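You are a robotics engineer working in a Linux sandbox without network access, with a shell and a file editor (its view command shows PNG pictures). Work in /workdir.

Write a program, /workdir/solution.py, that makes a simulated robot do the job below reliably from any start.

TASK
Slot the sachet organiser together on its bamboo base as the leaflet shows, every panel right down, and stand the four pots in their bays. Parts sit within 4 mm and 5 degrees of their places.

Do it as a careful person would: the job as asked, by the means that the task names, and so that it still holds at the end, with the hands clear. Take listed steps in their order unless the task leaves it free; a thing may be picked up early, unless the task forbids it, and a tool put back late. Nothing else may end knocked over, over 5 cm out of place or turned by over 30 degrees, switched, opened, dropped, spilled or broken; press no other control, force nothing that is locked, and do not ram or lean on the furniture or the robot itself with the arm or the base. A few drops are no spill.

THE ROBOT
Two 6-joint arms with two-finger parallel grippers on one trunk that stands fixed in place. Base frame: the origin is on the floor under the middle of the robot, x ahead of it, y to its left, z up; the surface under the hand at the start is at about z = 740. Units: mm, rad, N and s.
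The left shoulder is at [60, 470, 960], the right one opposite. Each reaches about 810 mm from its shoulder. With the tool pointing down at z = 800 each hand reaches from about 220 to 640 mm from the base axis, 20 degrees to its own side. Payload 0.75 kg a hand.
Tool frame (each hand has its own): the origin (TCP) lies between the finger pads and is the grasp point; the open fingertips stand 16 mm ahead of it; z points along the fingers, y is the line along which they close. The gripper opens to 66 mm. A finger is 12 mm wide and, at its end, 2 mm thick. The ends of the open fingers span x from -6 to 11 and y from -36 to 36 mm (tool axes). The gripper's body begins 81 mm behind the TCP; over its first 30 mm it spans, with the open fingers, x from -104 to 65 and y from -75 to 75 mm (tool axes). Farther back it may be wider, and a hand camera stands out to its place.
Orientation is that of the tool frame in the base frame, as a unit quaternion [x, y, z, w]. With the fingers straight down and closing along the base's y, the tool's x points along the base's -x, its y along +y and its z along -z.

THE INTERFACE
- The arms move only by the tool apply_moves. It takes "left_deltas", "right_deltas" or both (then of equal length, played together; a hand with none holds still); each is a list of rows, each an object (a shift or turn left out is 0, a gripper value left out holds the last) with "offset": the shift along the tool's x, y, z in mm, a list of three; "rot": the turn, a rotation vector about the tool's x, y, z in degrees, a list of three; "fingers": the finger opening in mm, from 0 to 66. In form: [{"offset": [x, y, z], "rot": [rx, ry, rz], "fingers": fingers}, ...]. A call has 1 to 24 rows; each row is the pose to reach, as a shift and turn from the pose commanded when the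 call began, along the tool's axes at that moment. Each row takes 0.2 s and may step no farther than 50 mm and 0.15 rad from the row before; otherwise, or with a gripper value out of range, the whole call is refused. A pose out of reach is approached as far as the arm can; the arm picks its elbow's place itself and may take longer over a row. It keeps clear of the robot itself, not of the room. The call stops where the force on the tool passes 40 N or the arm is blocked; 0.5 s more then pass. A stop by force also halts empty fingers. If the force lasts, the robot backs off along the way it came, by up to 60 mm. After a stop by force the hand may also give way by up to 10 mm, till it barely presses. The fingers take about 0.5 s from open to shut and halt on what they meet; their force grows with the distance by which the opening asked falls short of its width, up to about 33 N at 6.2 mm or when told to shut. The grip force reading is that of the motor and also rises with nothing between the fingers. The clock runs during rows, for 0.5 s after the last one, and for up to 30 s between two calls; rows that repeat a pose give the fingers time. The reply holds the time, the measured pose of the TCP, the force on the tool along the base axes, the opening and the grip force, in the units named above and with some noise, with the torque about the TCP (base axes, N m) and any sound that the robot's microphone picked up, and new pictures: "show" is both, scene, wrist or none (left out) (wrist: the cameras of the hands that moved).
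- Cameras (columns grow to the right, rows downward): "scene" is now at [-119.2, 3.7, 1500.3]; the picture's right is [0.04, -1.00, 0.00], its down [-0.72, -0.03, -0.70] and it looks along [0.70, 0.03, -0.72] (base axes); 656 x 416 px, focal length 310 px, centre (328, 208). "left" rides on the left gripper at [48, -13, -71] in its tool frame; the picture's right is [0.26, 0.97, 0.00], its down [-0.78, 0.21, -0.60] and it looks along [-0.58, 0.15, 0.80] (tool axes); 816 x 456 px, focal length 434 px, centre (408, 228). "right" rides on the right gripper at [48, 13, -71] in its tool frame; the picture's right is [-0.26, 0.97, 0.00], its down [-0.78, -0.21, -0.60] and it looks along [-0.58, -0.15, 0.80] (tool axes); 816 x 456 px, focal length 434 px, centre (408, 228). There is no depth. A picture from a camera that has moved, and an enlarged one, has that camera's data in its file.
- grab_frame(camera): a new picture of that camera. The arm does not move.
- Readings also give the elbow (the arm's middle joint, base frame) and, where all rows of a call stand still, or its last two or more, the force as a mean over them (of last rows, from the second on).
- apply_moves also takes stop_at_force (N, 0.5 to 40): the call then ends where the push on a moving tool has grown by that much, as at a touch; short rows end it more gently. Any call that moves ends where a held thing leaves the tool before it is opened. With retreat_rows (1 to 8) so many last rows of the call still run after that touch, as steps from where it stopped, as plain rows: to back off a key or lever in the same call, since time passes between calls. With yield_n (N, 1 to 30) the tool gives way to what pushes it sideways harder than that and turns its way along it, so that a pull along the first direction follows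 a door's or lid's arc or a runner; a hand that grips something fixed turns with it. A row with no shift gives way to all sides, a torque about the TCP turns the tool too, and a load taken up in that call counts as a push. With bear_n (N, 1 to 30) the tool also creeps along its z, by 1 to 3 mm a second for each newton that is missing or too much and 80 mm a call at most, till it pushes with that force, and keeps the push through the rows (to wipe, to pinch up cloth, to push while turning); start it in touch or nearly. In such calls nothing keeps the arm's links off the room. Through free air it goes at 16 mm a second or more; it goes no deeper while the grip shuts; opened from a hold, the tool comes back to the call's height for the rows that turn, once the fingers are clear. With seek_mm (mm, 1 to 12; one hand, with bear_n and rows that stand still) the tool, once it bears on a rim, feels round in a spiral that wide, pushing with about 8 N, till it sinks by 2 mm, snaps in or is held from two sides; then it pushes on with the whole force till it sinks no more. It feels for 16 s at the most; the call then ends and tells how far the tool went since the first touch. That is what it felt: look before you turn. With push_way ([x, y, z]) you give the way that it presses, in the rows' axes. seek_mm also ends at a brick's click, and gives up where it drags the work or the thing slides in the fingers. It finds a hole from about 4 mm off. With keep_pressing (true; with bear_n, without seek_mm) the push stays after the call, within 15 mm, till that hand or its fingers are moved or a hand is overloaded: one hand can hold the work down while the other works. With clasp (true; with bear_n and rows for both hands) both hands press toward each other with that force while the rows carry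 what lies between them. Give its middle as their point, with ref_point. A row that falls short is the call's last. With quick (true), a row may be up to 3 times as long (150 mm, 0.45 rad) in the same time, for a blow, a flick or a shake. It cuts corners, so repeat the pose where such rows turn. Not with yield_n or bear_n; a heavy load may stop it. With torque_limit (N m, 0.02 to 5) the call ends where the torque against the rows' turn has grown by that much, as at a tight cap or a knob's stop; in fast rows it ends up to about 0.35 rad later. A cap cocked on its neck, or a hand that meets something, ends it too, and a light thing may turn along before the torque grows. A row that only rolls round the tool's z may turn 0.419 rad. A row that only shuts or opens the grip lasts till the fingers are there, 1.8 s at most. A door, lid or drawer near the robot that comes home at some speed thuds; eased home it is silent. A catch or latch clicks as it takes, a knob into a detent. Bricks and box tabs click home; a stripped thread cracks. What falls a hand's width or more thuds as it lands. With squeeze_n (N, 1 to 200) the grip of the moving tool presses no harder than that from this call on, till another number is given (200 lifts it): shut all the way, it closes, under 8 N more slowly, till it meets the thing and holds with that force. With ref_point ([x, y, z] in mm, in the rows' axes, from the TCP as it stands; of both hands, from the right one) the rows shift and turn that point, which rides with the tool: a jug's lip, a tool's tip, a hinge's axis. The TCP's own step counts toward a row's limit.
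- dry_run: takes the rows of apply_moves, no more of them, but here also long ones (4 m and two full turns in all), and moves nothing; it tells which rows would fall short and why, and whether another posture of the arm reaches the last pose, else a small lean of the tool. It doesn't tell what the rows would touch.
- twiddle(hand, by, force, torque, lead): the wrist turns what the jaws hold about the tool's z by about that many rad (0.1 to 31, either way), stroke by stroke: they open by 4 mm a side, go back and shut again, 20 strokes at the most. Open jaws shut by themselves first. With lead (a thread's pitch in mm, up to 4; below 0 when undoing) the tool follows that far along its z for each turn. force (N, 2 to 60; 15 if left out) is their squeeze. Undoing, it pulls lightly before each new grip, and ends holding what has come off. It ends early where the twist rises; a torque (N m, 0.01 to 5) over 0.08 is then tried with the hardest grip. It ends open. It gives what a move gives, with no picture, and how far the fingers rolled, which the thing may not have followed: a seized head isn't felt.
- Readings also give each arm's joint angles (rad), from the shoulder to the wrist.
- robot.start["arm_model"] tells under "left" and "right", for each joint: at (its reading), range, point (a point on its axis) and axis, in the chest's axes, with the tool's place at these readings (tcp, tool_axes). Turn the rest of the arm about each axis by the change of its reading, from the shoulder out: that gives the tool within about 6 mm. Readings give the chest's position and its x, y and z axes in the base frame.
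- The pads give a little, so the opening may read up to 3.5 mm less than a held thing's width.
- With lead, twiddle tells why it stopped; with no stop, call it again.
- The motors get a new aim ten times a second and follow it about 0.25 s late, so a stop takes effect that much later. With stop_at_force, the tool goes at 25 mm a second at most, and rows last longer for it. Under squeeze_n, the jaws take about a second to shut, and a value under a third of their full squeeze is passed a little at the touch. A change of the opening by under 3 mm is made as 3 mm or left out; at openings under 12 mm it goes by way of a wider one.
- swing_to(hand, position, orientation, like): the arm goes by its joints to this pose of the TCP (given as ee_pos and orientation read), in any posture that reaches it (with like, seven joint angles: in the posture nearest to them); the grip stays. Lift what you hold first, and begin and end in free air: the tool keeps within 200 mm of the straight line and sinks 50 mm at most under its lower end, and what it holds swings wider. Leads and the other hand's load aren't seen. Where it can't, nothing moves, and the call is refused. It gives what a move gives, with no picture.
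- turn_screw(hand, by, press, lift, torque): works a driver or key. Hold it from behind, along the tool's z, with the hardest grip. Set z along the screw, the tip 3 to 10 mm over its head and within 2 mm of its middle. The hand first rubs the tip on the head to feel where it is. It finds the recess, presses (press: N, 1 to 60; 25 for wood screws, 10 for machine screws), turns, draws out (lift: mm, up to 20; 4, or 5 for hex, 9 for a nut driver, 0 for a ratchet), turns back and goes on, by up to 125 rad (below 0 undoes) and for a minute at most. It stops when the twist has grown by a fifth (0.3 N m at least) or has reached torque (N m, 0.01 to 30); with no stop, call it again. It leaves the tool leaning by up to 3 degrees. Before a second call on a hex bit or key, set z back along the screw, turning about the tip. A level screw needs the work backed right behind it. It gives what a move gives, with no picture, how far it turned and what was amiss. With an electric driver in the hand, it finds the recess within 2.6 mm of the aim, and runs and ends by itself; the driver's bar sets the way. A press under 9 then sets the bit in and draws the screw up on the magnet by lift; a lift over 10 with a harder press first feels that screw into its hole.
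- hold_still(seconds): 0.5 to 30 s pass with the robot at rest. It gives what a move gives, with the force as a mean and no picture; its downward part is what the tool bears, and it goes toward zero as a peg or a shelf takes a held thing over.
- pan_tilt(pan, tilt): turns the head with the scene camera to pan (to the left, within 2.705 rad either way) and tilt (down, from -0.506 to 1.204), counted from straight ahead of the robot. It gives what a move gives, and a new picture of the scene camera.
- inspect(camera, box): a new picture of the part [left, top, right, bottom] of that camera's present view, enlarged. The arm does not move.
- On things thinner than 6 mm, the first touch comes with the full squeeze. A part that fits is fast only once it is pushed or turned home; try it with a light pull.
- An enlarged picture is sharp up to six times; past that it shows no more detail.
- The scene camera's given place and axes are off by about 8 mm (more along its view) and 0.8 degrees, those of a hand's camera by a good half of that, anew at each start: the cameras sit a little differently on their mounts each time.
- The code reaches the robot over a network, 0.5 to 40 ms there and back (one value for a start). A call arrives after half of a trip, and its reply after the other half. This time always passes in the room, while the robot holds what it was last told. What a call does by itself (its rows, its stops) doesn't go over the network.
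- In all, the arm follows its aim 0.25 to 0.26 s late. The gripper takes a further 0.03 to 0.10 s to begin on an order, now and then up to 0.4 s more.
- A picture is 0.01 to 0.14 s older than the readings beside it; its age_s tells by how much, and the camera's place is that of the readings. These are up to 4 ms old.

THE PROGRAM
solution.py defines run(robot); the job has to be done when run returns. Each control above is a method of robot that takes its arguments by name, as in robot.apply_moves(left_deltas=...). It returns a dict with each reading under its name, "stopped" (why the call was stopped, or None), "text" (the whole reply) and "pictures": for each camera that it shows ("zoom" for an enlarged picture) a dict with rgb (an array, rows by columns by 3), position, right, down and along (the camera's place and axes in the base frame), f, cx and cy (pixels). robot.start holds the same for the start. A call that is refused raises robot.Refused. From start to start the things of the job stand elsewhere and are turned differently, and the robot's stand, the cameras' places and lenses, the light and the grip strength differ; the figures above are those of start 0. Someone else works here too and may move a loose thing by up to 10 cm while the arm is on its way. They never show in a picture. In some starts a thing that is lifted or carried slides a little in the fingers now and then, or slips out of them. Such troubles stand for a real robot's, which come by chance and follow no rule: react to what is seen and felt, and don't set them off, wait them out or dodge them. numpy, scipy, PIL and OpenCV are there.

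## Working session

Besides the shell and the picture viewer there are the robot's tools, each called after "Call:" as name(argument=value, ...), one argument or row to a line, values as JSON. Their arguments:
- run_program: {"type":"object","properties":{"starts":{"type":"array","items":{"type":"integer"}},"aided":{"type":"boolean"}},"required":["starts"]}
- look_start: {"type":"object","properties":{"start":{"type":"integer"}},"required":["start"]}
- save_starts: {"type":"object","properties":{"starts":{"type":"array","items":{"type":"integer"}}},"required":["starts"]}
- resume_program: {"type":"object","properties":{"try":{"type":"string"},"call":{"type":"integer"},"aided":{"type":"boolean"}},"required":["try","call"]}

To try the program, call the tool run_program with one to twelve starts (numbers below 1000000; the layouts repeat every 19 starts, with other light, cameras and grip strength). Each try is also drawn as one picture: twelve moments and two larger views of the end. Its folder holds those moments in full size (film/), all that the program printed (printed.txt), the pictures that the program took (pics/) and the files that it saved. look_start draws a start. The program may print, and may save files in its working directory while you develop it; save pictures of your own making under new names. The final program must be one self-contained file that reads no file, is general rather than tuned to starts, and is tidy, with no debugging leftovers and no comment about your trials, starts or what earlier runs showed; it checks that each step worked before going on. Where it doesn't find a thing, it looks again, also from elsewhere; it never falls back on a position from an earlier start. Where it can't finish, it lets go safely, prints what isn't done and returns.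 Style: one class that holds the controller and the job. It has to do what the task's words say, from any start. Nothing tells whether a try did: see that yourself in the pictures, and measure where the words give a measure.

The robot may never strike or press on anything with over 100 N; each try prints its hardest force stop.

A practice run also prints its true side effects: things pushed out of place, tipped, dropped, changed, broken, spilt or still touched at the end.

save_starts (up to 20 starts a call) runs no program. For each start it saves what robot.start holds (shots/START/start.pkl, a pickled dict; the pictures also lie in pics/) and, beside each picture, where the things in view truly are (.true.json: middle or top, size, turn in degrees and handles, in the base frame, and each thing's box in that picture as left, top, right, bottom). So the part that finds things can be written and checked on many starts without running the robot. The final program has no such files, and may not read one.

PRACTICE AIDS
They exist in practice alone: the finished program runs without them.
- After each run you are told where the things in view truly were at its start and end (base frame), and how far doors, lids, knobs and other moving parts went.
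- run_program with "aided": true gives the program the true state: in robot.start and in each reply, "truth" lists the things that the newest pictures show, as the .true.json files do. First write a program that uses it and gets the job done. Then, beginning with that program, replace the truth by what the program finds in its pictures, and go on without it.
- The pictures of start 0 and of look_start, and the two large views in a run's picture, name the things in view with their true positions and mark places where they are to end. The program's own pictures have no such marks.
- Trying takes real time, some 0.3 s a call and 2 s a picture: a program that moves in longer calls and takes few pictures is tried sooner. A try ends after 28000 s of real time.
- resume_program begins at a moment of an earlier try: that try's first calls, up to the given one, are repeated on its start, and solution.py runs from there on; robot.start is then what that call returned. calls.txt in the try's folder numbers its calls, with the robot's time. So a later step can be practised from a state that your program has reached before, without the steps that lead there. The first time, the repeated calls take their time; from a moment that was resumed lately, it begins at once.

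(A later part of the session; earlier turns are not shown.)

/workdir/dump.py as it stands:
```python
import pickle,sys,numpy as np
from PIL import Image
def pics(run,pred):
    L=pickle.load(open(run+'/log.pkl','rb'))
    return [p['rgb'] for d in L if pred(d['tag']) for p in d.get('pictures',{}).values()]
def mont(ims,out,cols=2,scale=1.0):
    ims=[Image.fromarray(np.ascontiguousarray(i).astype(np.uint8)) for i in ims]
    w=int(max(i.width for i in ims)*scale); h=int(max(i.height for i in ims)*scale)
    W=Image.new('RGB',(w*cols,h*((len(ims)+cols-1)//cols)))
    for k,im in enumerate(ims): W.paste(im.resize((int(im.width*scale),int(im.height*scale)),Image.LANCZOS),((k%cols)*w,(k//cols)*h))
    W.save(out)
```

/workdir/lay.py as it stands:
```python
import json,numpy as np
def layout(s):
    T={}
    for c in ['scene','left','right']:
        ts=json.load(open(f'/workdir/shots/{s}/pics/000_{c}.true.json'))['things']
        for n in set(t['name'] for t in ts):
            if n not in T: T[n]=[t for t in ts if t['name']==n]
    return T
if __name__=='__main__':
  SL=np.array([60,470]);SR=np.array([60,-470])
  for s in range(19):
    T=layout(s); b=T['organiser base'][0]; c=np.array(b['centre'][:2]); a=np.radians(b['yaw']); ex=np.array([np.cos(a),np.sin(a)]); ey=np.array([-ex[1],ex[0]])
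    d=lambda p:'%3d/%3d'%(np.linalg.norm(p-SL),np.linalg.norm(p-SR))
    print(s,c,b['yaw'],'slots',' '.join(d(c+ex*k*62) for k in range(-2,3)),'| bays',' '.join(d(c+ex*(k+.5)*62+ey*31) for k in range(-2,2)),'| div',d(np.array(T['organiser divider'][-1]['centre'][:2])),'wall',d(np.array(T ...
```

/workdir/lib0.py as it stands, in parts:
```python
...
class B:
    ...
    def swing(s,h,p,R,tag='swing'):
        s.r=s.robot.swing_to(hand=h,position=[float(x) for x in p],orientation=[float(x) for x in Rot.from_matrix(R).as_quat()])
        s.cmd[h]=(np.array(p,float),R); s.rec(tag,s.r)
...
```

View /workdir/pics/m1.png

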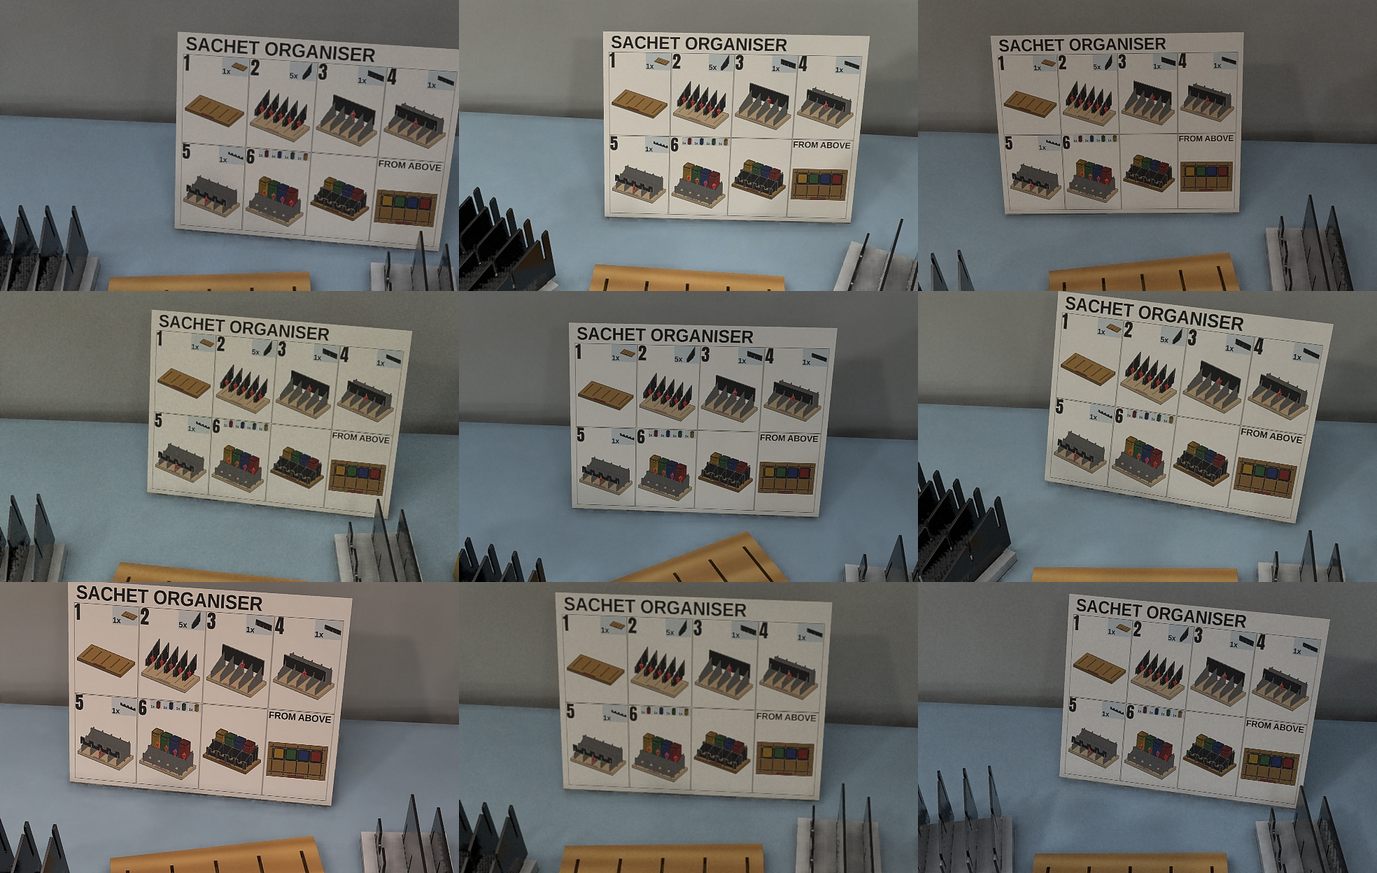

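View /workdir/pics/m2.png

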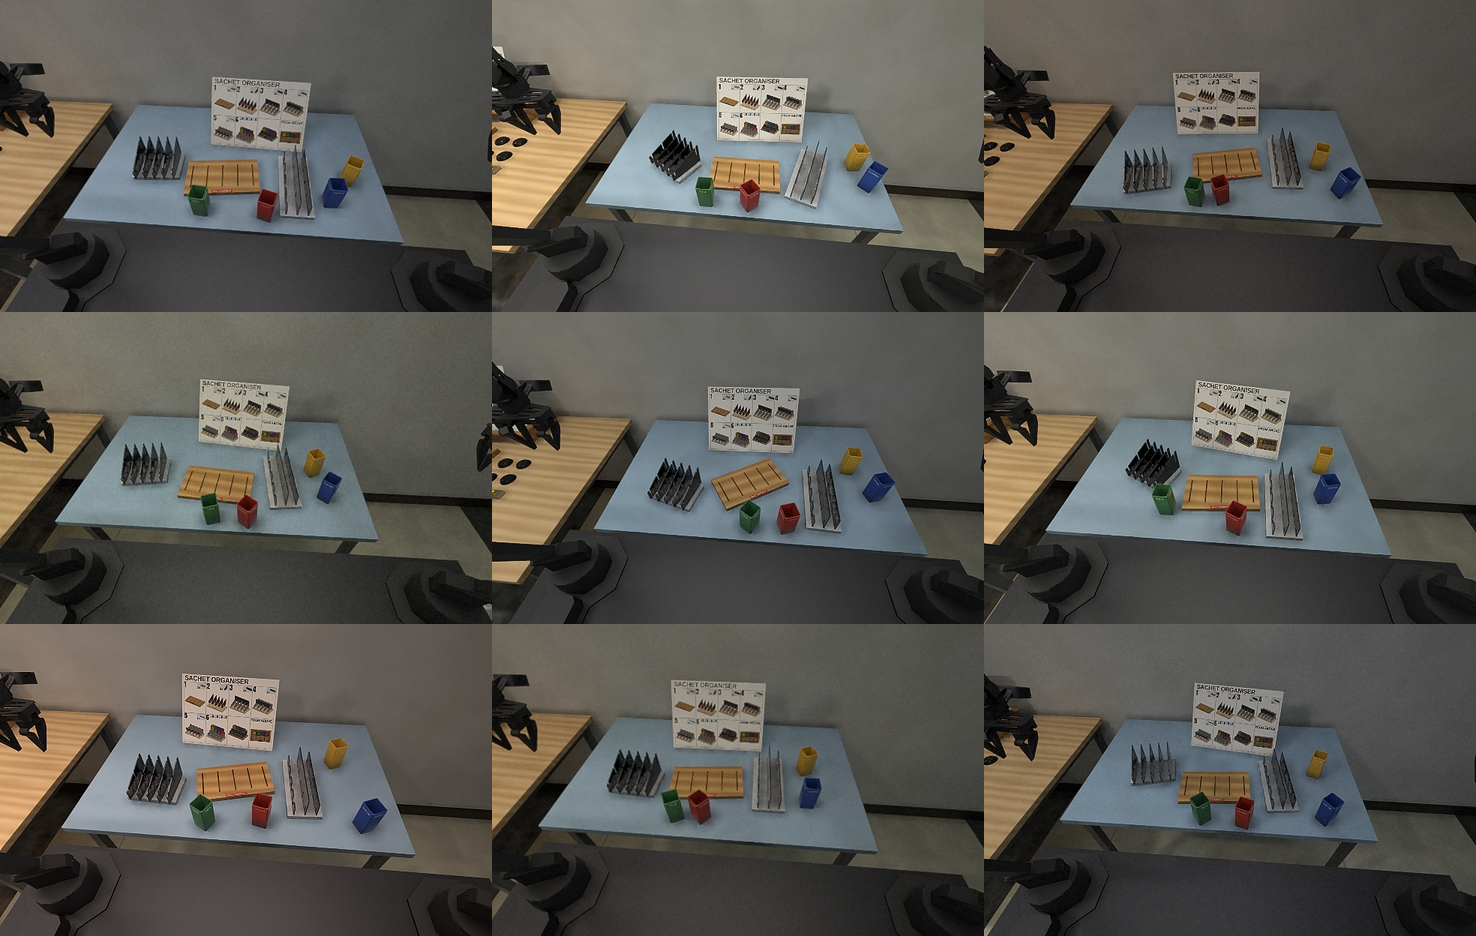

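```bash
mkdir -p /workdir/src; cd /workdir; cat > src/a_head.py <<'E'
"""Slots the sachet organiser together on its bamboo base and stands the four pots in their bays.

The program keeps a model of the table and the parts and fits its edges to the pictures. The same
fits calibrate the arms, whose readings are some degrees off. The base is drawn to where both arms
reach it, and every part is aligned over its place by two cameras before it is lowered.
Lengths are in mm, poses are 4 x 4 matrices, and a twist is (shift, rotation vector).
"""
from itertools import permutations, product
from types import SimpleNamespace as Record

import cv2
import numpy as np
from scipy.spatial.transform import Rotation

HANDS = ("left", "right")
OTHER = {"left": "right", "right": "left"}
SIDE = {"left": 1, "right": -1}
TABLE_Z = 740.0
TABLE_SIZE = (1200.0, 700.0)

# The parts. A panel's x runs along it, y through it and z up from the edge that rests on the base.
PITCH = 62.0
PANEL = 4.0
BASE_SIZE = (296.0, 168.0, 18.0)
GROOVE = (4.6, 111.0)
TAB = (110.0, 14.0, 3.0)
SLOT = (5.3, 2.4, 4.0)
DIVIDER = Record(length=152.0, front=40.0, back=97.0)
WALL_LENGTH = 276.0
WALLS = {"tall": (92.0, PITCH), "low": (69.0, 0.0), "notched": (46.0, -PITCH)}
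NOTCH = (31.0, 22.0, 11.0)
POT = Record(width=55.0, height=118.0, radius=5.0, wall=2.5)
POT_COLOURS = ("yellow", "green", "blue", "red")
DIVIDER_HOLDER = Record(size=(190.0, 130.0, 18.0), pitch=38.0)
WALL_HOLDER = Record(size=(125.0, 290.0, 16.0), pitch=40.0, floor=4.0)
LEAFLET = Record(width=420.0, height=297.0, lean=27.0)

# Colours as (log R/G, log B/G) in neutral light.
CHROMA = {"table": (-0.18, 0.12), "bamboo": (0.3, -0.7), "grey": (0.0, 0.0), "red": (1.2, -0.1),
          "green": (-0.7, -0.6), "blue": (-0.5, 0.7), "yellow": (0.25, -1.5)}

# The gripper's fingers in the tool frame, for the finger on the +y side with its pad at y = 0.
FINGER = Record(tip=16.0, near=6.0, far=-6.0, thick=2.0, spread_near=0.33, spread_far=0.33, wedge=0.5)

E
cat > src/b_geom.py <<'E'

def pose(x=0.0, y=0.0, z=0.0, yaw=0.0, pitch=0.0, roll=0.0):
    """A pose from a place and turns about z, then y, then x, in degrees."""
    T = np.eye(4)
    T[:3, :3] = Rotation.from_euler("ZYX", [yaw, pitch, roll], degrees=True).as_matrix()
    T[:3, 3] = x, y, z
    return T


def from_twist(twist):
    T = np.eye(4)
    T[:3, :3] = Rotation.from_rotvec(twist[3:]).as_matrix()
    T[:3, 3] = twist[:3]
    return T


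def to_twist(T):
    return np.r_[T[:3, 3], Rotation.from_matrix(T[:3, :3]).as_rotvec()]


def inverse(T):
    out = np.eye(4)
    out[:3, :3] = T[:3, :3].T
    out[:3, 3] = -T[:3, :3].T @ T[:3, 3]
    return out


def transform(T, points):
    return np.asarray(points, float) @ T[:3, :3].T + T[:3, 3]


def shifted(T, shift):
    """The pose T moved along the world's axes."""
    out = T.copy()
    out[:3, 3] += shift
    return out


def heading(T):
    return np.degrees(np.arctan2(T[1, 0], T[0, 0]))


def spread(x=0.0, y=0.0, z=0.0, roll=0.0, pitch=0.0, yaw=0.0):
    """Twists of one standard deviation, as columns; angles in degrees."""
    sigma = np.r_[x, y, z, np.radians([roll, pitch, yaw])]
    return np.diag(sigma)[:, sigma > 0]


def rectangle(length, width, radius=0.0, centre=(0.0, 0.0)):
    """An anticlockwise outline, with rounded corners if a radius is given."""
    points = []
    for k, (sx, sy) in enumerate(((1, 1), (-1, 1), (-1, -1), (1, -1))):
        for a in np.radians(90 * k + np.linspace(0, 90, 7 if radius else 1)):
            points.append((sx * (length / 2 - radius) + radius * np.cos(a),
                           sy * (width / 2 - radius) + radius * np.sin(a)))
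    return np.array(points) + centre

E
cat > src/c_shapes.py <<'E'

class Organiser:
    """The controller and the job."""

    # ------------------------------------------------------------------ shapes

    @staticmethod
    def edge(a, b, inner, outer, marking=False, step=1.0):
        """Samples of the edge from a to b between two faces with the given normals."""
        a, b = np.array(a, float), np.array(b, float)
        length = np.linalg.norm(b - a)
        count = max(1, int((length - 1.6) / step))
        along = 0.5 + (np.arange(count) - (count - 1) / 2) * step / length
        row = np.r_[(b - a) / length, inner, outer, marking]
        return np.c_[a + along[:, None] * (b - a), np.tile(row, (count, 1))]

    def rim(self, outline, z, up, marking=False, shortest=3.0):
        """The edges round a flat face whose material lies on the left of the outline."""
        edges = []
        for a, b in zip(outline, np.roll(outline, -1, axis=0)):
            d = b - a
            if np.hypot(*d) >= shortest:
                side = np.array([d[1], -d[0], 0]) / np.hypot(*d)
                edges.append(self.edge([*a, z], [*b, z], [0, 0, up], side, marking))
        return edges

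    def posts(self, outline, low, high):
        """The upright edges of a prism."""
        d = np.roll(outline, -1, axis=0) - outline
        side = np.c_[d[:, 1], -d[:, 0], np.zeros(len(d))] / np.hypot(*d.T)[:, None]
        return [self.edge([*p, low], [*p, high], side[k - 1], side[k]) for k, p in enumerate(outline)]

    @staticmethod
    def prism(outline, low, high, edges, colour, frame=np.eye(4)):
        """A shape: its edge samples, and a raster of its outline to tell what it hides."""
        corner = outline.min(axis=0)
        raster = np.zeros((np.ptp(outline, axis=0)[::-1] * 2 + 2).astype(int), np.uint8)
        cv2.fillPoly(raster, [np.round((outline - corner) * 2).astype(np.int32)], 1)
        e, R = np.vstack(edges), frame[:3, :3]
        corners = np.vstack([np.c_[outline, np.full(len(outline), z)] for z in (low, high)])
        return Record(points=transform(frame, e[:, :3]), tangent=e[:, 3:6] @ R.T, inner=e[:, 6:9] @ R.T,
                      outer=e[:, 9:12] @ R.T, marking=e[:, 12] > 0, colour=colour, frame=frame, raster=raster,
                      low=np.r_[corner, low], high=np.r_[outline.max(axis=0), high],
                      corners=transform(frame, corners))

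    def panel_shape(self, outline):
        outline = np.array(outline, float)
        edges = self.rim(outline, PANEL / 2, 1) + self.rim(outline, -PANEL / 2, -1)
        return self.prism(outline, -PANEL / 2, PANEL / 2, edges, "black", pose(roll=90))

    @staticmethod
    def divider_top(x):
        return DIVIDER.front + (DIVIDER.back - DIVIDER.front) * (x / DIVIDER.length + 0.5)

    def divider_shape(self):
        end, tab, depth, cut = DIVIDER.length / 2, TAB[0] / 2, TAB[1], TAB[2]
        half, flare, mouth = SLOT[0] / 2, SLOT[1], SLOT[2]
        top = self.divider_top
        outline = [(-end, 0), (-tab, 0), (-tab, cut - depth), (cut - tab, -depth), (tab - cut, -depth),
                   (tab, cut - depth), (tab, 0), (end, 0), (end, top(end))]
        for height, x in WALLS.values():
            floor = height / 2 - 0.5
            outline += [(x + half + flare, top(x + half + flare)), (x + half, top(x + half) - mouth),
                        (x + half, floor), (x - half, floor),
                        (x - half, top(x - half) - mouth), (x - half - flare, top(x - half - flare))]
        return self.panel_shape(outline + [(-end, top(-end))])

    def wall_shape(self, kind):
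        end, height = WALL_LENGTH / 2, WALLS[kind][0]
        half, flare, mouth = SLOT[0] / 2, SLOT[1], SLOT[2]
        outline = [(-end, 0)]
        for x in np.arange(-2, 3) * PITCH:
            outline += [(x - half - flare, 0), (x - half, mouth), (x - half, height / 2 + 0.5),
                        (x + half, height / 2 + 0.5), (x + half, mouth), (x + half + flare, 0)]
        outline += [(end, 0), (end, height)]
        if kind == "notched":
            width, depth, radius = NOTCH
            for x in np.arange(1.5, -2, -1) * PITCH:
                round_end = rectangle(width, 2 * depth, radius, (x, height))[:13:-1]
                outline += [(x + width / 2, height), *round_end, (x - width / 2, height)]
        return self.panel_shape(outline + [(-end, height)])

    def block_shape(self, size, colour, grooves=()):
        """A board whose origin is the middle of its top."""
        outline = rectangle(*size[:2])
        edges = self.rim(outline, 0, 1, marking=colour == "bamboo") + self.posts(outline, -size[2], 0)
        edges += self.rim(outline, -size[2], -1)
        for groove in grooves:
            edges += self.rim(groove[::-1], 0, 1, marking=True)
        return self.prism(outline, -size[2], 0, edges, colour)

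    def pot_shape(self, colour):
        outline = rectangle(POT.width, POT.width, POT.radius)
        edges = self.rim(outline, POT.height, 1) + self.rim(outline, 0, -1) + self.posts(outline, 4, POT.height - 2)
        return self.prism(outline, 0, POT.height, edges, colour)

    def finger_shape(self, side):
        """The outline of a fingertip as the hand's own camera sees it."""
        f = FINGER
        near, far = np.array([f.near, 0, f.tip]), np.array([f.far, 0, f.tip])
        outside = near + [0, side * f.thick, 0]
        pad, flank = [0, -side, 0], [1, 0, f.spread_near]
        edges = [self.edge(near, far, pad, [0, 0, 1], True),
                 self.edge(far, far - 40 * np.array([f.spread_far, 0, 1]), pad, [-1, 0, f.spread_far], True),
                 self.edge(outside, outside + 25 * np.array([f.spread_near, side * f.wedge, -1]),
                           flank, [0, side, f.wedge], True)]
        return self.prism(rectangle(1, 1), 0, 0, edges, "black")

    # ------------------------------------------------------------------ the scene graph

    @staticmethod
    def node(name, T=np.eye(4), parent=None, shape=None):
        return Record(name=name, T=T.copy(), parent=parent, shape=shape)

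    def place_of(self, node):
        return node.T if node.parent is None else self.place_of(node.parent) @ node.T

    def attach(self, node, parent):
        """Makes a node ride on another one from where it now is."""
        T = self.place_of(node)
        node.parent, node.T = parent, T if parent is None else inverse(self.place_of(parent)) @ T

    @staticmethod
    def rides_on(node, ancestor):
        while node is not None and node is not ancestor:
            node = node.parent
        return node is not None

E
cat > src/d_fit.py <<'E'
    # ------------------------------------------------------------------ fitting the model to pictures

    def as_view(self, picture, camera):
        rgb = cv2.GaussianBlur(np.asarray(picture["rgb"], np.float32), (0, 0), 0.7)
        return Record(rgb=rgb, camera=camera, f=picture["f"], centre=np.array([picture["cx"], picture["cy"]]),
                      size=np.array(rgb.shape[1::-1]))

    @staticmethod
    def camera_pose(picture):
        T = np.eye(4)
        T[:3, :3] = Rotation.from_matrix(np.array([picture[k] for k in ("right", "down", "along")]).T).as_matrix()
        T[:3, 3] = picture["position"]
        return T

    def project(self, view, points):
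        """Pixels and depths of points in the world."""
        p = transform(inverse(self.place_of(view.camera)), points)
        depth = np.maximum(p[..., 2], 1.0)
        return view.centre + view.f * p[..., :2] / depth[..., None], depth

    def hidden_by(self, thing, eye, points):
        """Which of the points the thing hides from the eye."""
        shape = thing.shape
        to_local = inverse(self.place_of(thing) @ shape.frame)
        start, ray = transform(to_local, points), (eye - points) @ to_local[:3, :3].T
        ray = ray / np.linalg.norm(ray, axis=1)[:, None] + 1e-9
        a, b = (shape.low + 0.1 - start) / ray, (shape.high - 0.1 - start) / ray
        enter, leave = np.maximum(np.minimum(a, b).max(axis=1), 1.2), np.maximum(a, b).min(axis=1)
        hidden = leave > enter
        if hidden.any():
            t = enter[hidden, None] + np.linspace(0.1, 0.9, 5) * (leave - enter)[hidden, None]
            cell = (start[hidden, None, :2] + t[..., None] * ray[hidden, None, :2] - shape.low[:2]) * 2 + 0.5
            hidden[hidden] = shape.raster[cell[..., 1].astype(int), cell[..., 0].astype(int)].sum(axis=1) > 1
        return hidden

    def visible_edges(self, view, thing, robot_depth):
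        """The thing's edge samples that the view shows, with their outward normals in the picture."""
        shape, T = thing.shape, self.place_of(thing)
        eye = self.place_of(view.camera)[:3, 3]
        ray = shape.points - transform(inverse(T), eye)
        ray /= np.linalg.norm(ray, axis=1)[:, None]
        inner, outer = -(ray * shape.inner).sum(axis=1), -(ray * shape.outer).sum(axis=1)
        outline = (inner > 0) != (outer > 0)
        crease = (np.minimum(inner, outer) > 0.03) & (shape.colour == "black")
        points = transform(T, shape.points)
        pixel, depth = self.project(view, points)
        keep = np.where(shape.marking, inner > 0, outline | crease) & (depth > 20)
        keep &= ((pixel > 4) & (pixel < view.size - 4)).all(axis=1)
        tangent = self.project(view, points + shape.tangent @ T[:3, :3].T)[0] - pixel
        scale = np.linalg.norm(tangent, axis=1) + 1e-9
        stride = np.maximum(1, np.round(5 / scale)).astype(int)
        index = np.flatnonzero(keep & (np.arange(len(keep)) % stride == 0) & (scale > 0.15 * view.f / depth))
        if thing.name != "finger":
            cell = pixel[index].astype(int)
            index = index[depth[index] < robot_depth[cell[:, 1], cell[:, 0]]]
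            for other in self.things:
                if len(index):
                    index = index[~self.hidden_by(other, eye, points[index])]
        tangent = tangent[index] / scale[index, None]
        normal = np.c_[tangent[:, 1], -tangent[:, 0]]
        away = np.where((inner[index] > outer[index])[:, None] | shape.marking[index, None],
                        shape.outer[index], shape.inner[index])
        facing = np.where((inner[index] > outer[index])[:, None] | shape.marking[index, None],
                          shape.inner[index], shape.outer[index])
        off_face = away - facing * (away * facing).sum(axis=1)[:, None]
        outward = self.project(view, points[index] + off_face @ T[:3, :3].T)[0] - pixel[index]
        normal *= np.sign((normal * outward).sum(axis=1))[:, None]
        return Record(thing=thing, view=view, points=points[index], pixel=pixel[index], depth=depth[index],
                      normal=normal, crease=~(outline | shape.marking)[index])

    @staticmethod
    def chroma(rgb):
        rgb = rgb + 8.0
        return np.log(np.stack([rgb[..., 0], rgb[..., 2]], axis=-1) / rgb[..., 1:2])

    def likeness(self, rgb, colour):
        """A measure that falls by about 1 or more across an outline from a thing of that colour."""
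        if colour == "black":
            return -2.0 * np.log(rgb.mean(axis=-1) + 12)
        if colour == "bamboo":
            return (rgb[..., 0] - rgb[..., 2]) / 25
        chroma = self.chroma(rgb)
        if colour == "grey":
            return (chroma[..., 0] - chroma[..., 1]) / 0.15
        return -np.linalg.norm(chroma - 1.3 * np.array(CHROMA[colour]), axis=-1) / 0.25

    def find_edges(self, edges, reach, count=5):
        """For each sample, the likeliest edges in the picture along its normal: offsets and weights."""
        steps = np.arange(-reach - 4, reach + 5)
        line = edges.pixel[:, None] + steps[:, None] * edges.normal[:, None] - 0.5
        profile = 0
        for side in (-1.5, 0, 1.5):
            at = (line + side * edges.normal[:, None, ::-1] * [1, -1]).astype(np.float32)
            profile = profile + cv2.remap(edges.view.rgb, at, None, cv2.INTER_LINEAR,
                                          borderMode=cv2.BORDER_REPLICATE) / 3
        slope = np.linalg.norm(profile[:, 2:] - profile[:, :-2], axis=-1)[:, 2:-2]
        before, here, after = slope[:, :-2], slope[:, 1:-1], slope[:, 2:]
        like = self.likeness(profile, edges.thing.shape.colour)
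        fall = like[:, 2:-6] - like[:, 6:-2]
        if edges.thing.shape.colour == "black":
            sense = np.clip(np.abs(fall), 0, 1) * np.where(edges.crease[:, None] | (fall < 0), 0.5, 1)
        else:
            sense = np.clip(fall, 0, 1)
        weight = sense * here ** 2 / (here ** 2 + 12 ** 2) * ((here > before) & (here >= after))
        offset = steps[4:-4] + 0.5 * (before - after) / np.minimum(before - 2 * here + after, -1e-6)
        best = np.argsort(-weight * (1 - 0.3 * np.abs(steps[4:-4]) / reach), axis=1)[:, :count]
        return np.take_along_axis(offset, best, 1), np.take_along_axis(weight, best, 1)

    def edge_jacobian(self, edges, free):
        """How far each sample moves along its normal, in pixels, for each free twist."""
        view = edges.view
        R = self.place_of(view.camera)[:3, :3]
        inward = -((edges.pixel - view.centre) * edges.normal).sum(axis=1)
        gradient = np.c_[view.f * edges.normal, inward] / edges.depth[:, None] @ R.T
        blocks = []
        for node, basis in free:
            sign = self.rides_on(edges.thing, node) - self.rides_on(view.camera, node)
            T = self.place_of(node)
            moment = np.cross(edges.points - T[:3, 3], gradient)
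            blocks.append(sign * np.c_[gradient @ T[:3, :3], moment @ T[:3, :3]] @ basis)
        return np.hstack(blocks)

    @staticmethod
    def settle_edges(jacobian, offset, weight, noise, share, guesses, total, widths):
        """Moves each guess to the nearest edges through narrowing windows; returns the best one."""
        unit = np.eye(len(total))
        for width in widths:
            variance = noise ** 2 + width ** 2
            gap = offset - (guesses @ jacobian.T)[..., None]
            pull = weight * np.exp(-0.5 * gap ** 2 / variance[:, None])
            found = pull.sum(axis=2)
            target = (pull * gap).sum(axis=2) / (found + 1e-9)
            w = share * found / (found + 0.12) / variance
            information = (jacobian.T * w[:, None, :]) @ jacobian + unit
            score = (share * np.log1p(found / 0.12)).sum(axis=1) - 0.5 * ((guesses + total) ** 2).sum(axis=1)
            force = (w * target) @ jacobian - guesses - total
            guesses = guesses + np.linalg.solve(information, force[..., None])[..., 0]
        best = np.argmax(score)
        return guesses[best], information[best], score[best]

    def fit(self, views, things, free, guesses=24):
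        """Moves the free nodes, each within its spread, until the things' edges lie on the pictures' edges.

        Returns for each thing the share and number of its samples that found an edge, and for
        each free node the covariance of its twist.
        """
        ends = np.cumsum([0] + [basis.shape[1] for _, basis in free])
        total, information, result = np.zeros(ends[-1]), np.eye(ends[-1]), Record(seen={}, cov={}, score=0.0)
        robot_depth = [self.robot_depth(view) for view in views]
        for turn in range(3):
            groups = [self.visible_edges(view, thing, depth)
                      for view, depth in zip(views, robot_depth) for thing in things]
            groups = [g for g in groups if len(g.depth) > 3]
            if not groups:
                break
            for g in groups:
                g.jacobian = self.edge_jacobian(g, free)
                g.doubt = np.linalg.norm(g.jacobian, axis=1) * (1, 0.15, 0.04)[turn]
                g.offset, g.weight = self.find_edges(g, int(np.clip(3 * g.doubt.max(), 6, 110)))
                g.noise = np.hypot(0.55, 0.12 * g.view.f / g.depth)
                g.share = np.full(len(g.depth), min(1, 50 / len(g.depth)))
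            jacobian, doubt, *data = (np.concatenate([getattr(g, key) for g in groups])
                                      for key in ("jacobian", "doubt", "offset", "weight", "noise", "share"))
            starts = self.random.normal(size=((guesses, guesses // 3 + 1, 1)[turn], ends[-1])) * (1, 0.15, 0)[turn]
            starts[0] = 0
            widths = [doubt * k for k in (0.5, 0.35, 0.25, 0.15, 0.1, 0.05, 0.02, 0, 0, 0)]
            step, information, result.score = self.settle_edges(jacobian, *data, starts, total, widths)
            total += step
            for (node, basis), a, b in zip(free, ends, ends[1:]):
                node.T = node.T @ from_twist(basis @ step[a:b])
            for g in groups:
                gap = np.abs(g.offset - (g.jacobian @ step)[:, None])
                g.found = ((gap < 2 * g.noise[:, None]) & (g.weight > 0.15)).any(axis=1)
        result.groups = groups
        for thing in things:
            found = np.concatenate([[]] + [g.found[~g.crease] for g in groups if g.thing is thing])
            result.seen[id(thing)] = Record(share=found.mean() if len(found) else 0.0, count=len(found))
        covariance = np.linalg.inv(information)
        for (node, basis), a, b in zip(free, ends, ends[1:]):
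            result.cov[id(node)] = basis @ covariance[a:b, a:b] @ basis.T
        return result

E
cat > dev.py <<'E'
import importlib,sys,pickle,numpy as np,cv2,glob,json
np.set_printoptions(precision=2,suppress=True,linewidth=200)
from dump import mont
def build(parts=None):
    fs=sorted(glob.glob('/workdir/src/[a-z]_*.py'))
    if parts: fs=[f for f in fs if f.split('/')[-1][0] in parts]
    return ''.join(open(f).read() for f in fs)
def module(parts=None):
    import types
    m=types.ModuleType('sol'); open('/tmp/sol_dev.py','w').write(build(parts)); exec(compile(build(parts),'/tmp/sol_dev.py','exec'),m.__dict__); return m
def draw(o,view,res=None,things=None,gamma=0.7,S=1):
    im=(255*(np.clip(view.rgb,0,255)/255)**gamma).astype(np.uint8)
    im=cv2.resize(im,None,fx=S,fy=S,interpolation=cv2.INTER_CUBIC)
    gs=[g for g in res.groups if g.view is view] if res else [o.visible_edges(view,t,o.robot_depth(view)) for t in things]
    for g in gs:
        p=o.project(view,g.points)[0]
        for k,q in enumerate(p):
            f=g.found[k] if res else True
            c=((0,200,255) if g.crease[k] else (0,255,0)) if f else ((255,0,255) if g.crease[k] else (255,0,0))
            cv2.circle(im,(int((q[0]*S-.5)*8),int((q[1]*S-.5)*8)),8,c,-1,cv2.LINE_AA,3)
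    return im
def log(run): return pickle.load(open(f'/workdir/runs/{run}/log.pkl','rb'))
E
cat > t1.py <<'E'
from dev import *
from lay import layout
import time
m=module('abcd'); globals().update(vars(m))
o=Organiser(); o.random=np.random.default_rng(0); o.robot_depth=lambda v: np.full(v.rgb.shape[:2],1e9)
def world(T):
    def P(t,z): return pose(*t['centre'][:2],z,t['yaw'])
    base=o.node('base',P(T['organiser base'][0],758),None,o.block_shape(BASE_SIZE,'bamboo',[rectangle(*GROOVE,0,(k*PITCH,0)) for k in range(-2,3)]))
    d=T['organiser divider'][2]; dh=o.node('dh',P(d,758),None,o.block_shape(DIVIDER_HOLDER.size,'grey'))
    w=T['tall organiser wall'][0]; wh=o.node('wh',P(w,756)@pose(yaw=-90),None,o.block_shape(WALL_HOLDER.size,'grey'))
    ds=[o.node('div',pose(38*k,0,0,90),dh,o.divider_shape()) for k in range(-2,3)]
    ws=[o.node(n,pose(40*k,0,-12,90),wh,o.wall_shape(n)) for k,n in zip((-1,0,1),('notched','tall','low'))]
    ps=[o.node(c,P([T[n][0] for n in T if n.startswith(c)][0],740),None,o.pot_shape(c)) for c in POT_COLOURS]
    o.things=[base,dh,wh]+ds+ws+ps
    return base,dh,wh,ds,ws,ps
if __name__=='__main__':
  for s in range(19,29):
    L=log('010_start%d'%s); T=layout(s%19)
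    base,dh,wh,ds,ws,ps=world(T)
    sc=[d for d in L if d['tag']=='pt'][0]['pictures']['scene']; cam=o.node('cam',o.camera_pose(sc)); T0=cam.T.copy()
    V={d['tag'][2:]:o.as_view(d['pictures']['zoom'],cam) for d in L if d['tag'][:2]=='z ' and d['tag']!='z leaf'}
    t=time.time()
    r=o.fit([V['base']],[base],[(cam,spread(6,6,10,.6,.6,.6))])
    roots=[base,dh,wh]+ps; P0=[n.T.copy() for n in roots]
    r=o.fit(list(V.values()),o.things,[(cam,spread(3,3,5,.3,.3,.3))]+[(n,spread(1,1,0,0,0,.7)) for n in roots[1:]],guesses=4)
    print(s,round(time.time()-t,1),to_twist(inverse(T0)@cam.T)*[1,1,1,57,57,57],np.array([r.seen[id(n)].share for n in o.things]))
    print('    ',np.array([(to_twist(inverse(a)@n.T)*[1,1,1,57,57,57])[[0,1,5]] for a,n in zip(P0,roots)]).ravel().round(1))
    if s==20: mont([draw(o,v,r) for v in V.values()][:4],'pics/m1.png',2,1.2)
E
python3 t1.py
```

```text
(no output)
```

View /workdir/pics/m1.png

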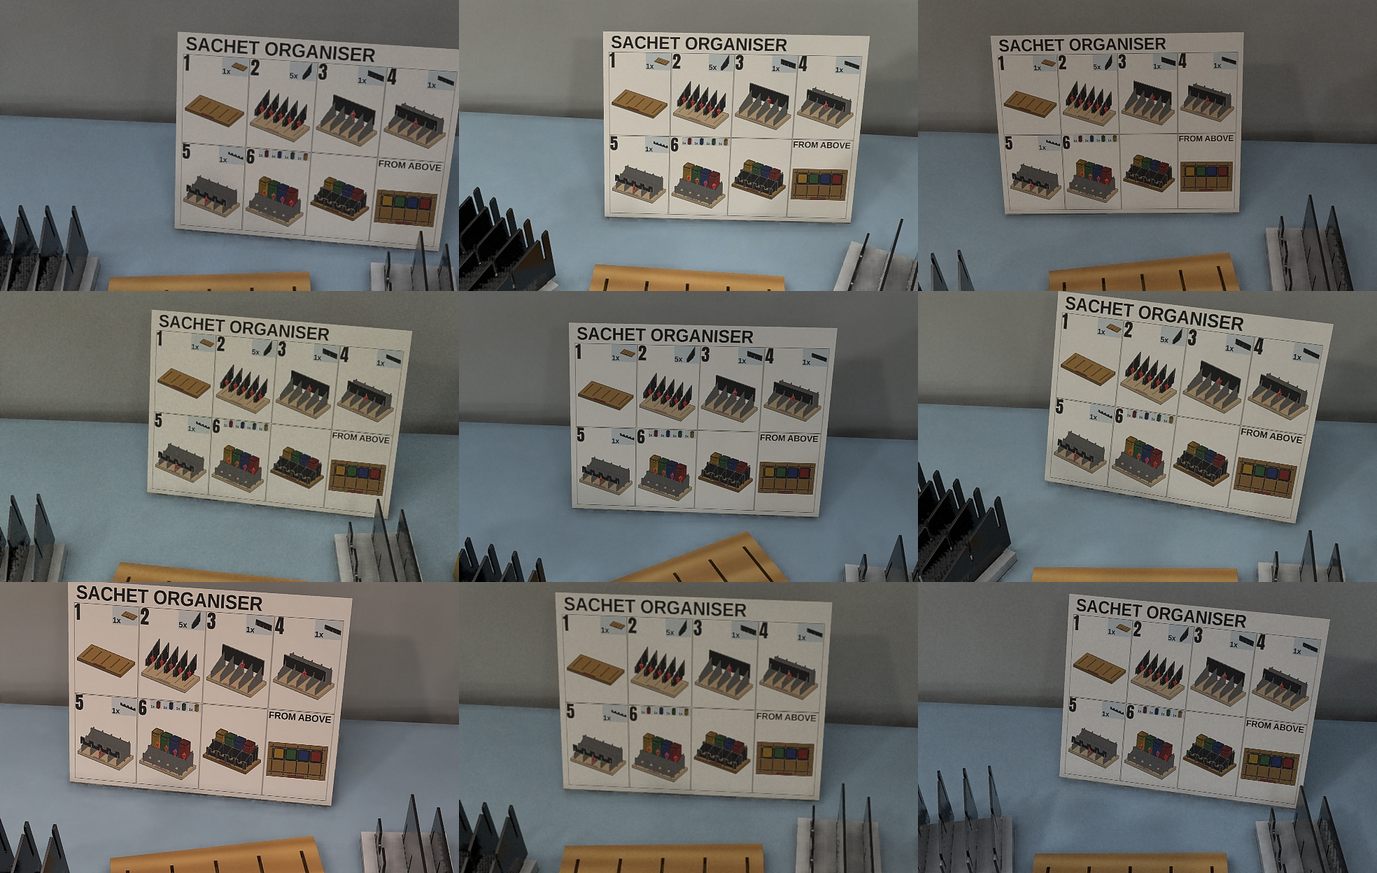

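```bash
cd /workdir && ls && wc -l src/* *.py && cat dev.py t1.py
```

```text
__pycache__
an1.py
dev.py
dump.py
kin.py
lay.py
lib0.py
mont.py
pics
rect.py
runs
shots
solution.py
src
start0
t1.py
tab.py
   44 src/a_head.py
   57 src/b_geom.py
  128 src/c_shapes.py
  182 src/d_fit.py
   12 an1.py
   22 dev.py
   11 dump.py
   26 kin.py
   14 lay.py
   53 lib0.py
   12 mont.py
   18 rect.py
   16 solution.py
   28 t1.py
   10 tab.py
  633 total
import importlib,sys,pickle,numpy as np,cv2,glob,json
np.set_printoptions(precision=2,suppress=True,linewidth=200)
from dump import mont
def build(parts=None):
    fs=sorted(glob.glob('/workdir/src/[a-z]_*.py'))
    if parts: fs=[f for f in fs if f.split('/')[-1][0] in parts]
    return ''.join(open(f).read() for f in fs)
def module(parts=None):
    import types
    m=types.ModuleType('sol'); open('/tmp/sol_dev.py','w').write(build(parts)); exec(compile(build(parts),'/tmp/sol_dev.py','exec'),m.__dict__); return m
def draw(o,view,res=None,things=None,gamma=0.7,S=1):
    im=(255*(np.clip(view.rgb,0,255)/255)**gamma).astype(np.uint8)
    im=cv2.resize(im,None,fx=S,fy=S,interpolation=cv2.INTER_CUBIC)
    gs=[g for g in res.groups if g.view is view] if res else [o.visible_edges(view,t,o.robot_depth(view)) for t in things]
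    for g in gs:
        p=o.project(view,g.points)[0]
        for k,q in enumerate(p):
            f=g.found[k] if res else True
            c=((0,200,255) if g.crease[k] else (0,255,0)) if f else ((255,0,255) if g.crease[k] else (255,0,0))
            cv2.circle(im,(int((q[0]*S-.5)*8),int((q[1]*S-.5)*8)),8,c,-1,cv2.LINE_AA,3)
    return im
def log(run): return pickle.load(open(f'/workdir/runs/{run}/log.pkl','rb'))
from dev import *
from lay import layout
import time
m=module('abcd'); globals().update(vars(m))
o=Organiser(); o.random=np.random.default_rng(0); o.robot_depth=lambda v: np.full(v.rgb.shape[:2],1e9)
def world(T):
    def P(t,z): return pose(*t['centre'][:2],z,t['yaw'])
    base=o.node('base',P(T['organiser base'][0],758),None,o.block_shape(BASE_SIZE,'bamboo',[rectangle(*GROOVE,0,(k*PITCH,0)) for k in range(-2,3)]))
    d=T['organiser divider'][2]; dh=o.node('dh',P(d,758),None,o.block_shape(DIVIDER_HOLDER.size,'grey'))
    w=T['tall organiser wall'][0]; wh=o.node('wh',P(w,756)@pose(yaw=-90),None,o.block_shape(WALL_HOLDER.size,'grey'))
    ds=[o.node('div',pose(38*k,0,0,90),dh,o.divider_shape()) for k in range(-2,3)]
    ws=[o.node(n,pose(40*k,0,-12,90),wh,o.wall_shape(n)) for k,n in zip((-1,0,1),('notched','tall','low'))]
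    ps=[o.node(c,P([T[n][0] for n in T if n.startswith(c)][0],740),None,o.pot_shape(c)) for c in POT_COLOURS]
    o.things=[base,dh,wh]+ds+ws+ps
    return base,dh,wh,ds,ws,ps
if __name__=='__main__':
  for s in range(19,29):
    L=log('010_start%d'%s); T=layout(s%19)
    base,dh,wh,ds,ws,ps=world(T)
    sc=[d for d in L if d['tag']=='pt'][0]['pictures']['scene']; cam=o.node('cam',o.camera_pose(sc)); T0=cam.T.copy()
    V={d['tag'][2:]:o.as_view(d['pictures']['zoom'],cam) for d in L if d['tag'][:2]=='z ' and d['tag']!='z leaf'}
    t=time.time()
    r=o.fit([V['base']],[base],[(cam,spread(6,6,10,.6,.6,.6))])
    roots=[base,dh,wh]+ps; P0=[n.T.copy() for n in roots]
    r=o.fit(list(V.values()),o.things,[(cam,spread(3,3,5,.3,.3,.3))]+[(n,spread(1,1,0,0,0,.7)) for n in roots[1:]],guesses=4)
    print(s,round(time.time()-t,1),to_twist(inverse(T0)@cam.T)*[1,1,1,57,57,57],np.array([r.seen[id(n)].share for n in o.things]))
    print('    ',np.array([(to_twist(inverse(a)@n.T)*[1,1,1,57,57,57])[[0,1,5]] for a,n in zip(P0,roots)]).ravel().round(1))
    if s==20: mont([draw(o,v,r) for v in V.values()][:4],'pics/m1.png',2,1.2)
```

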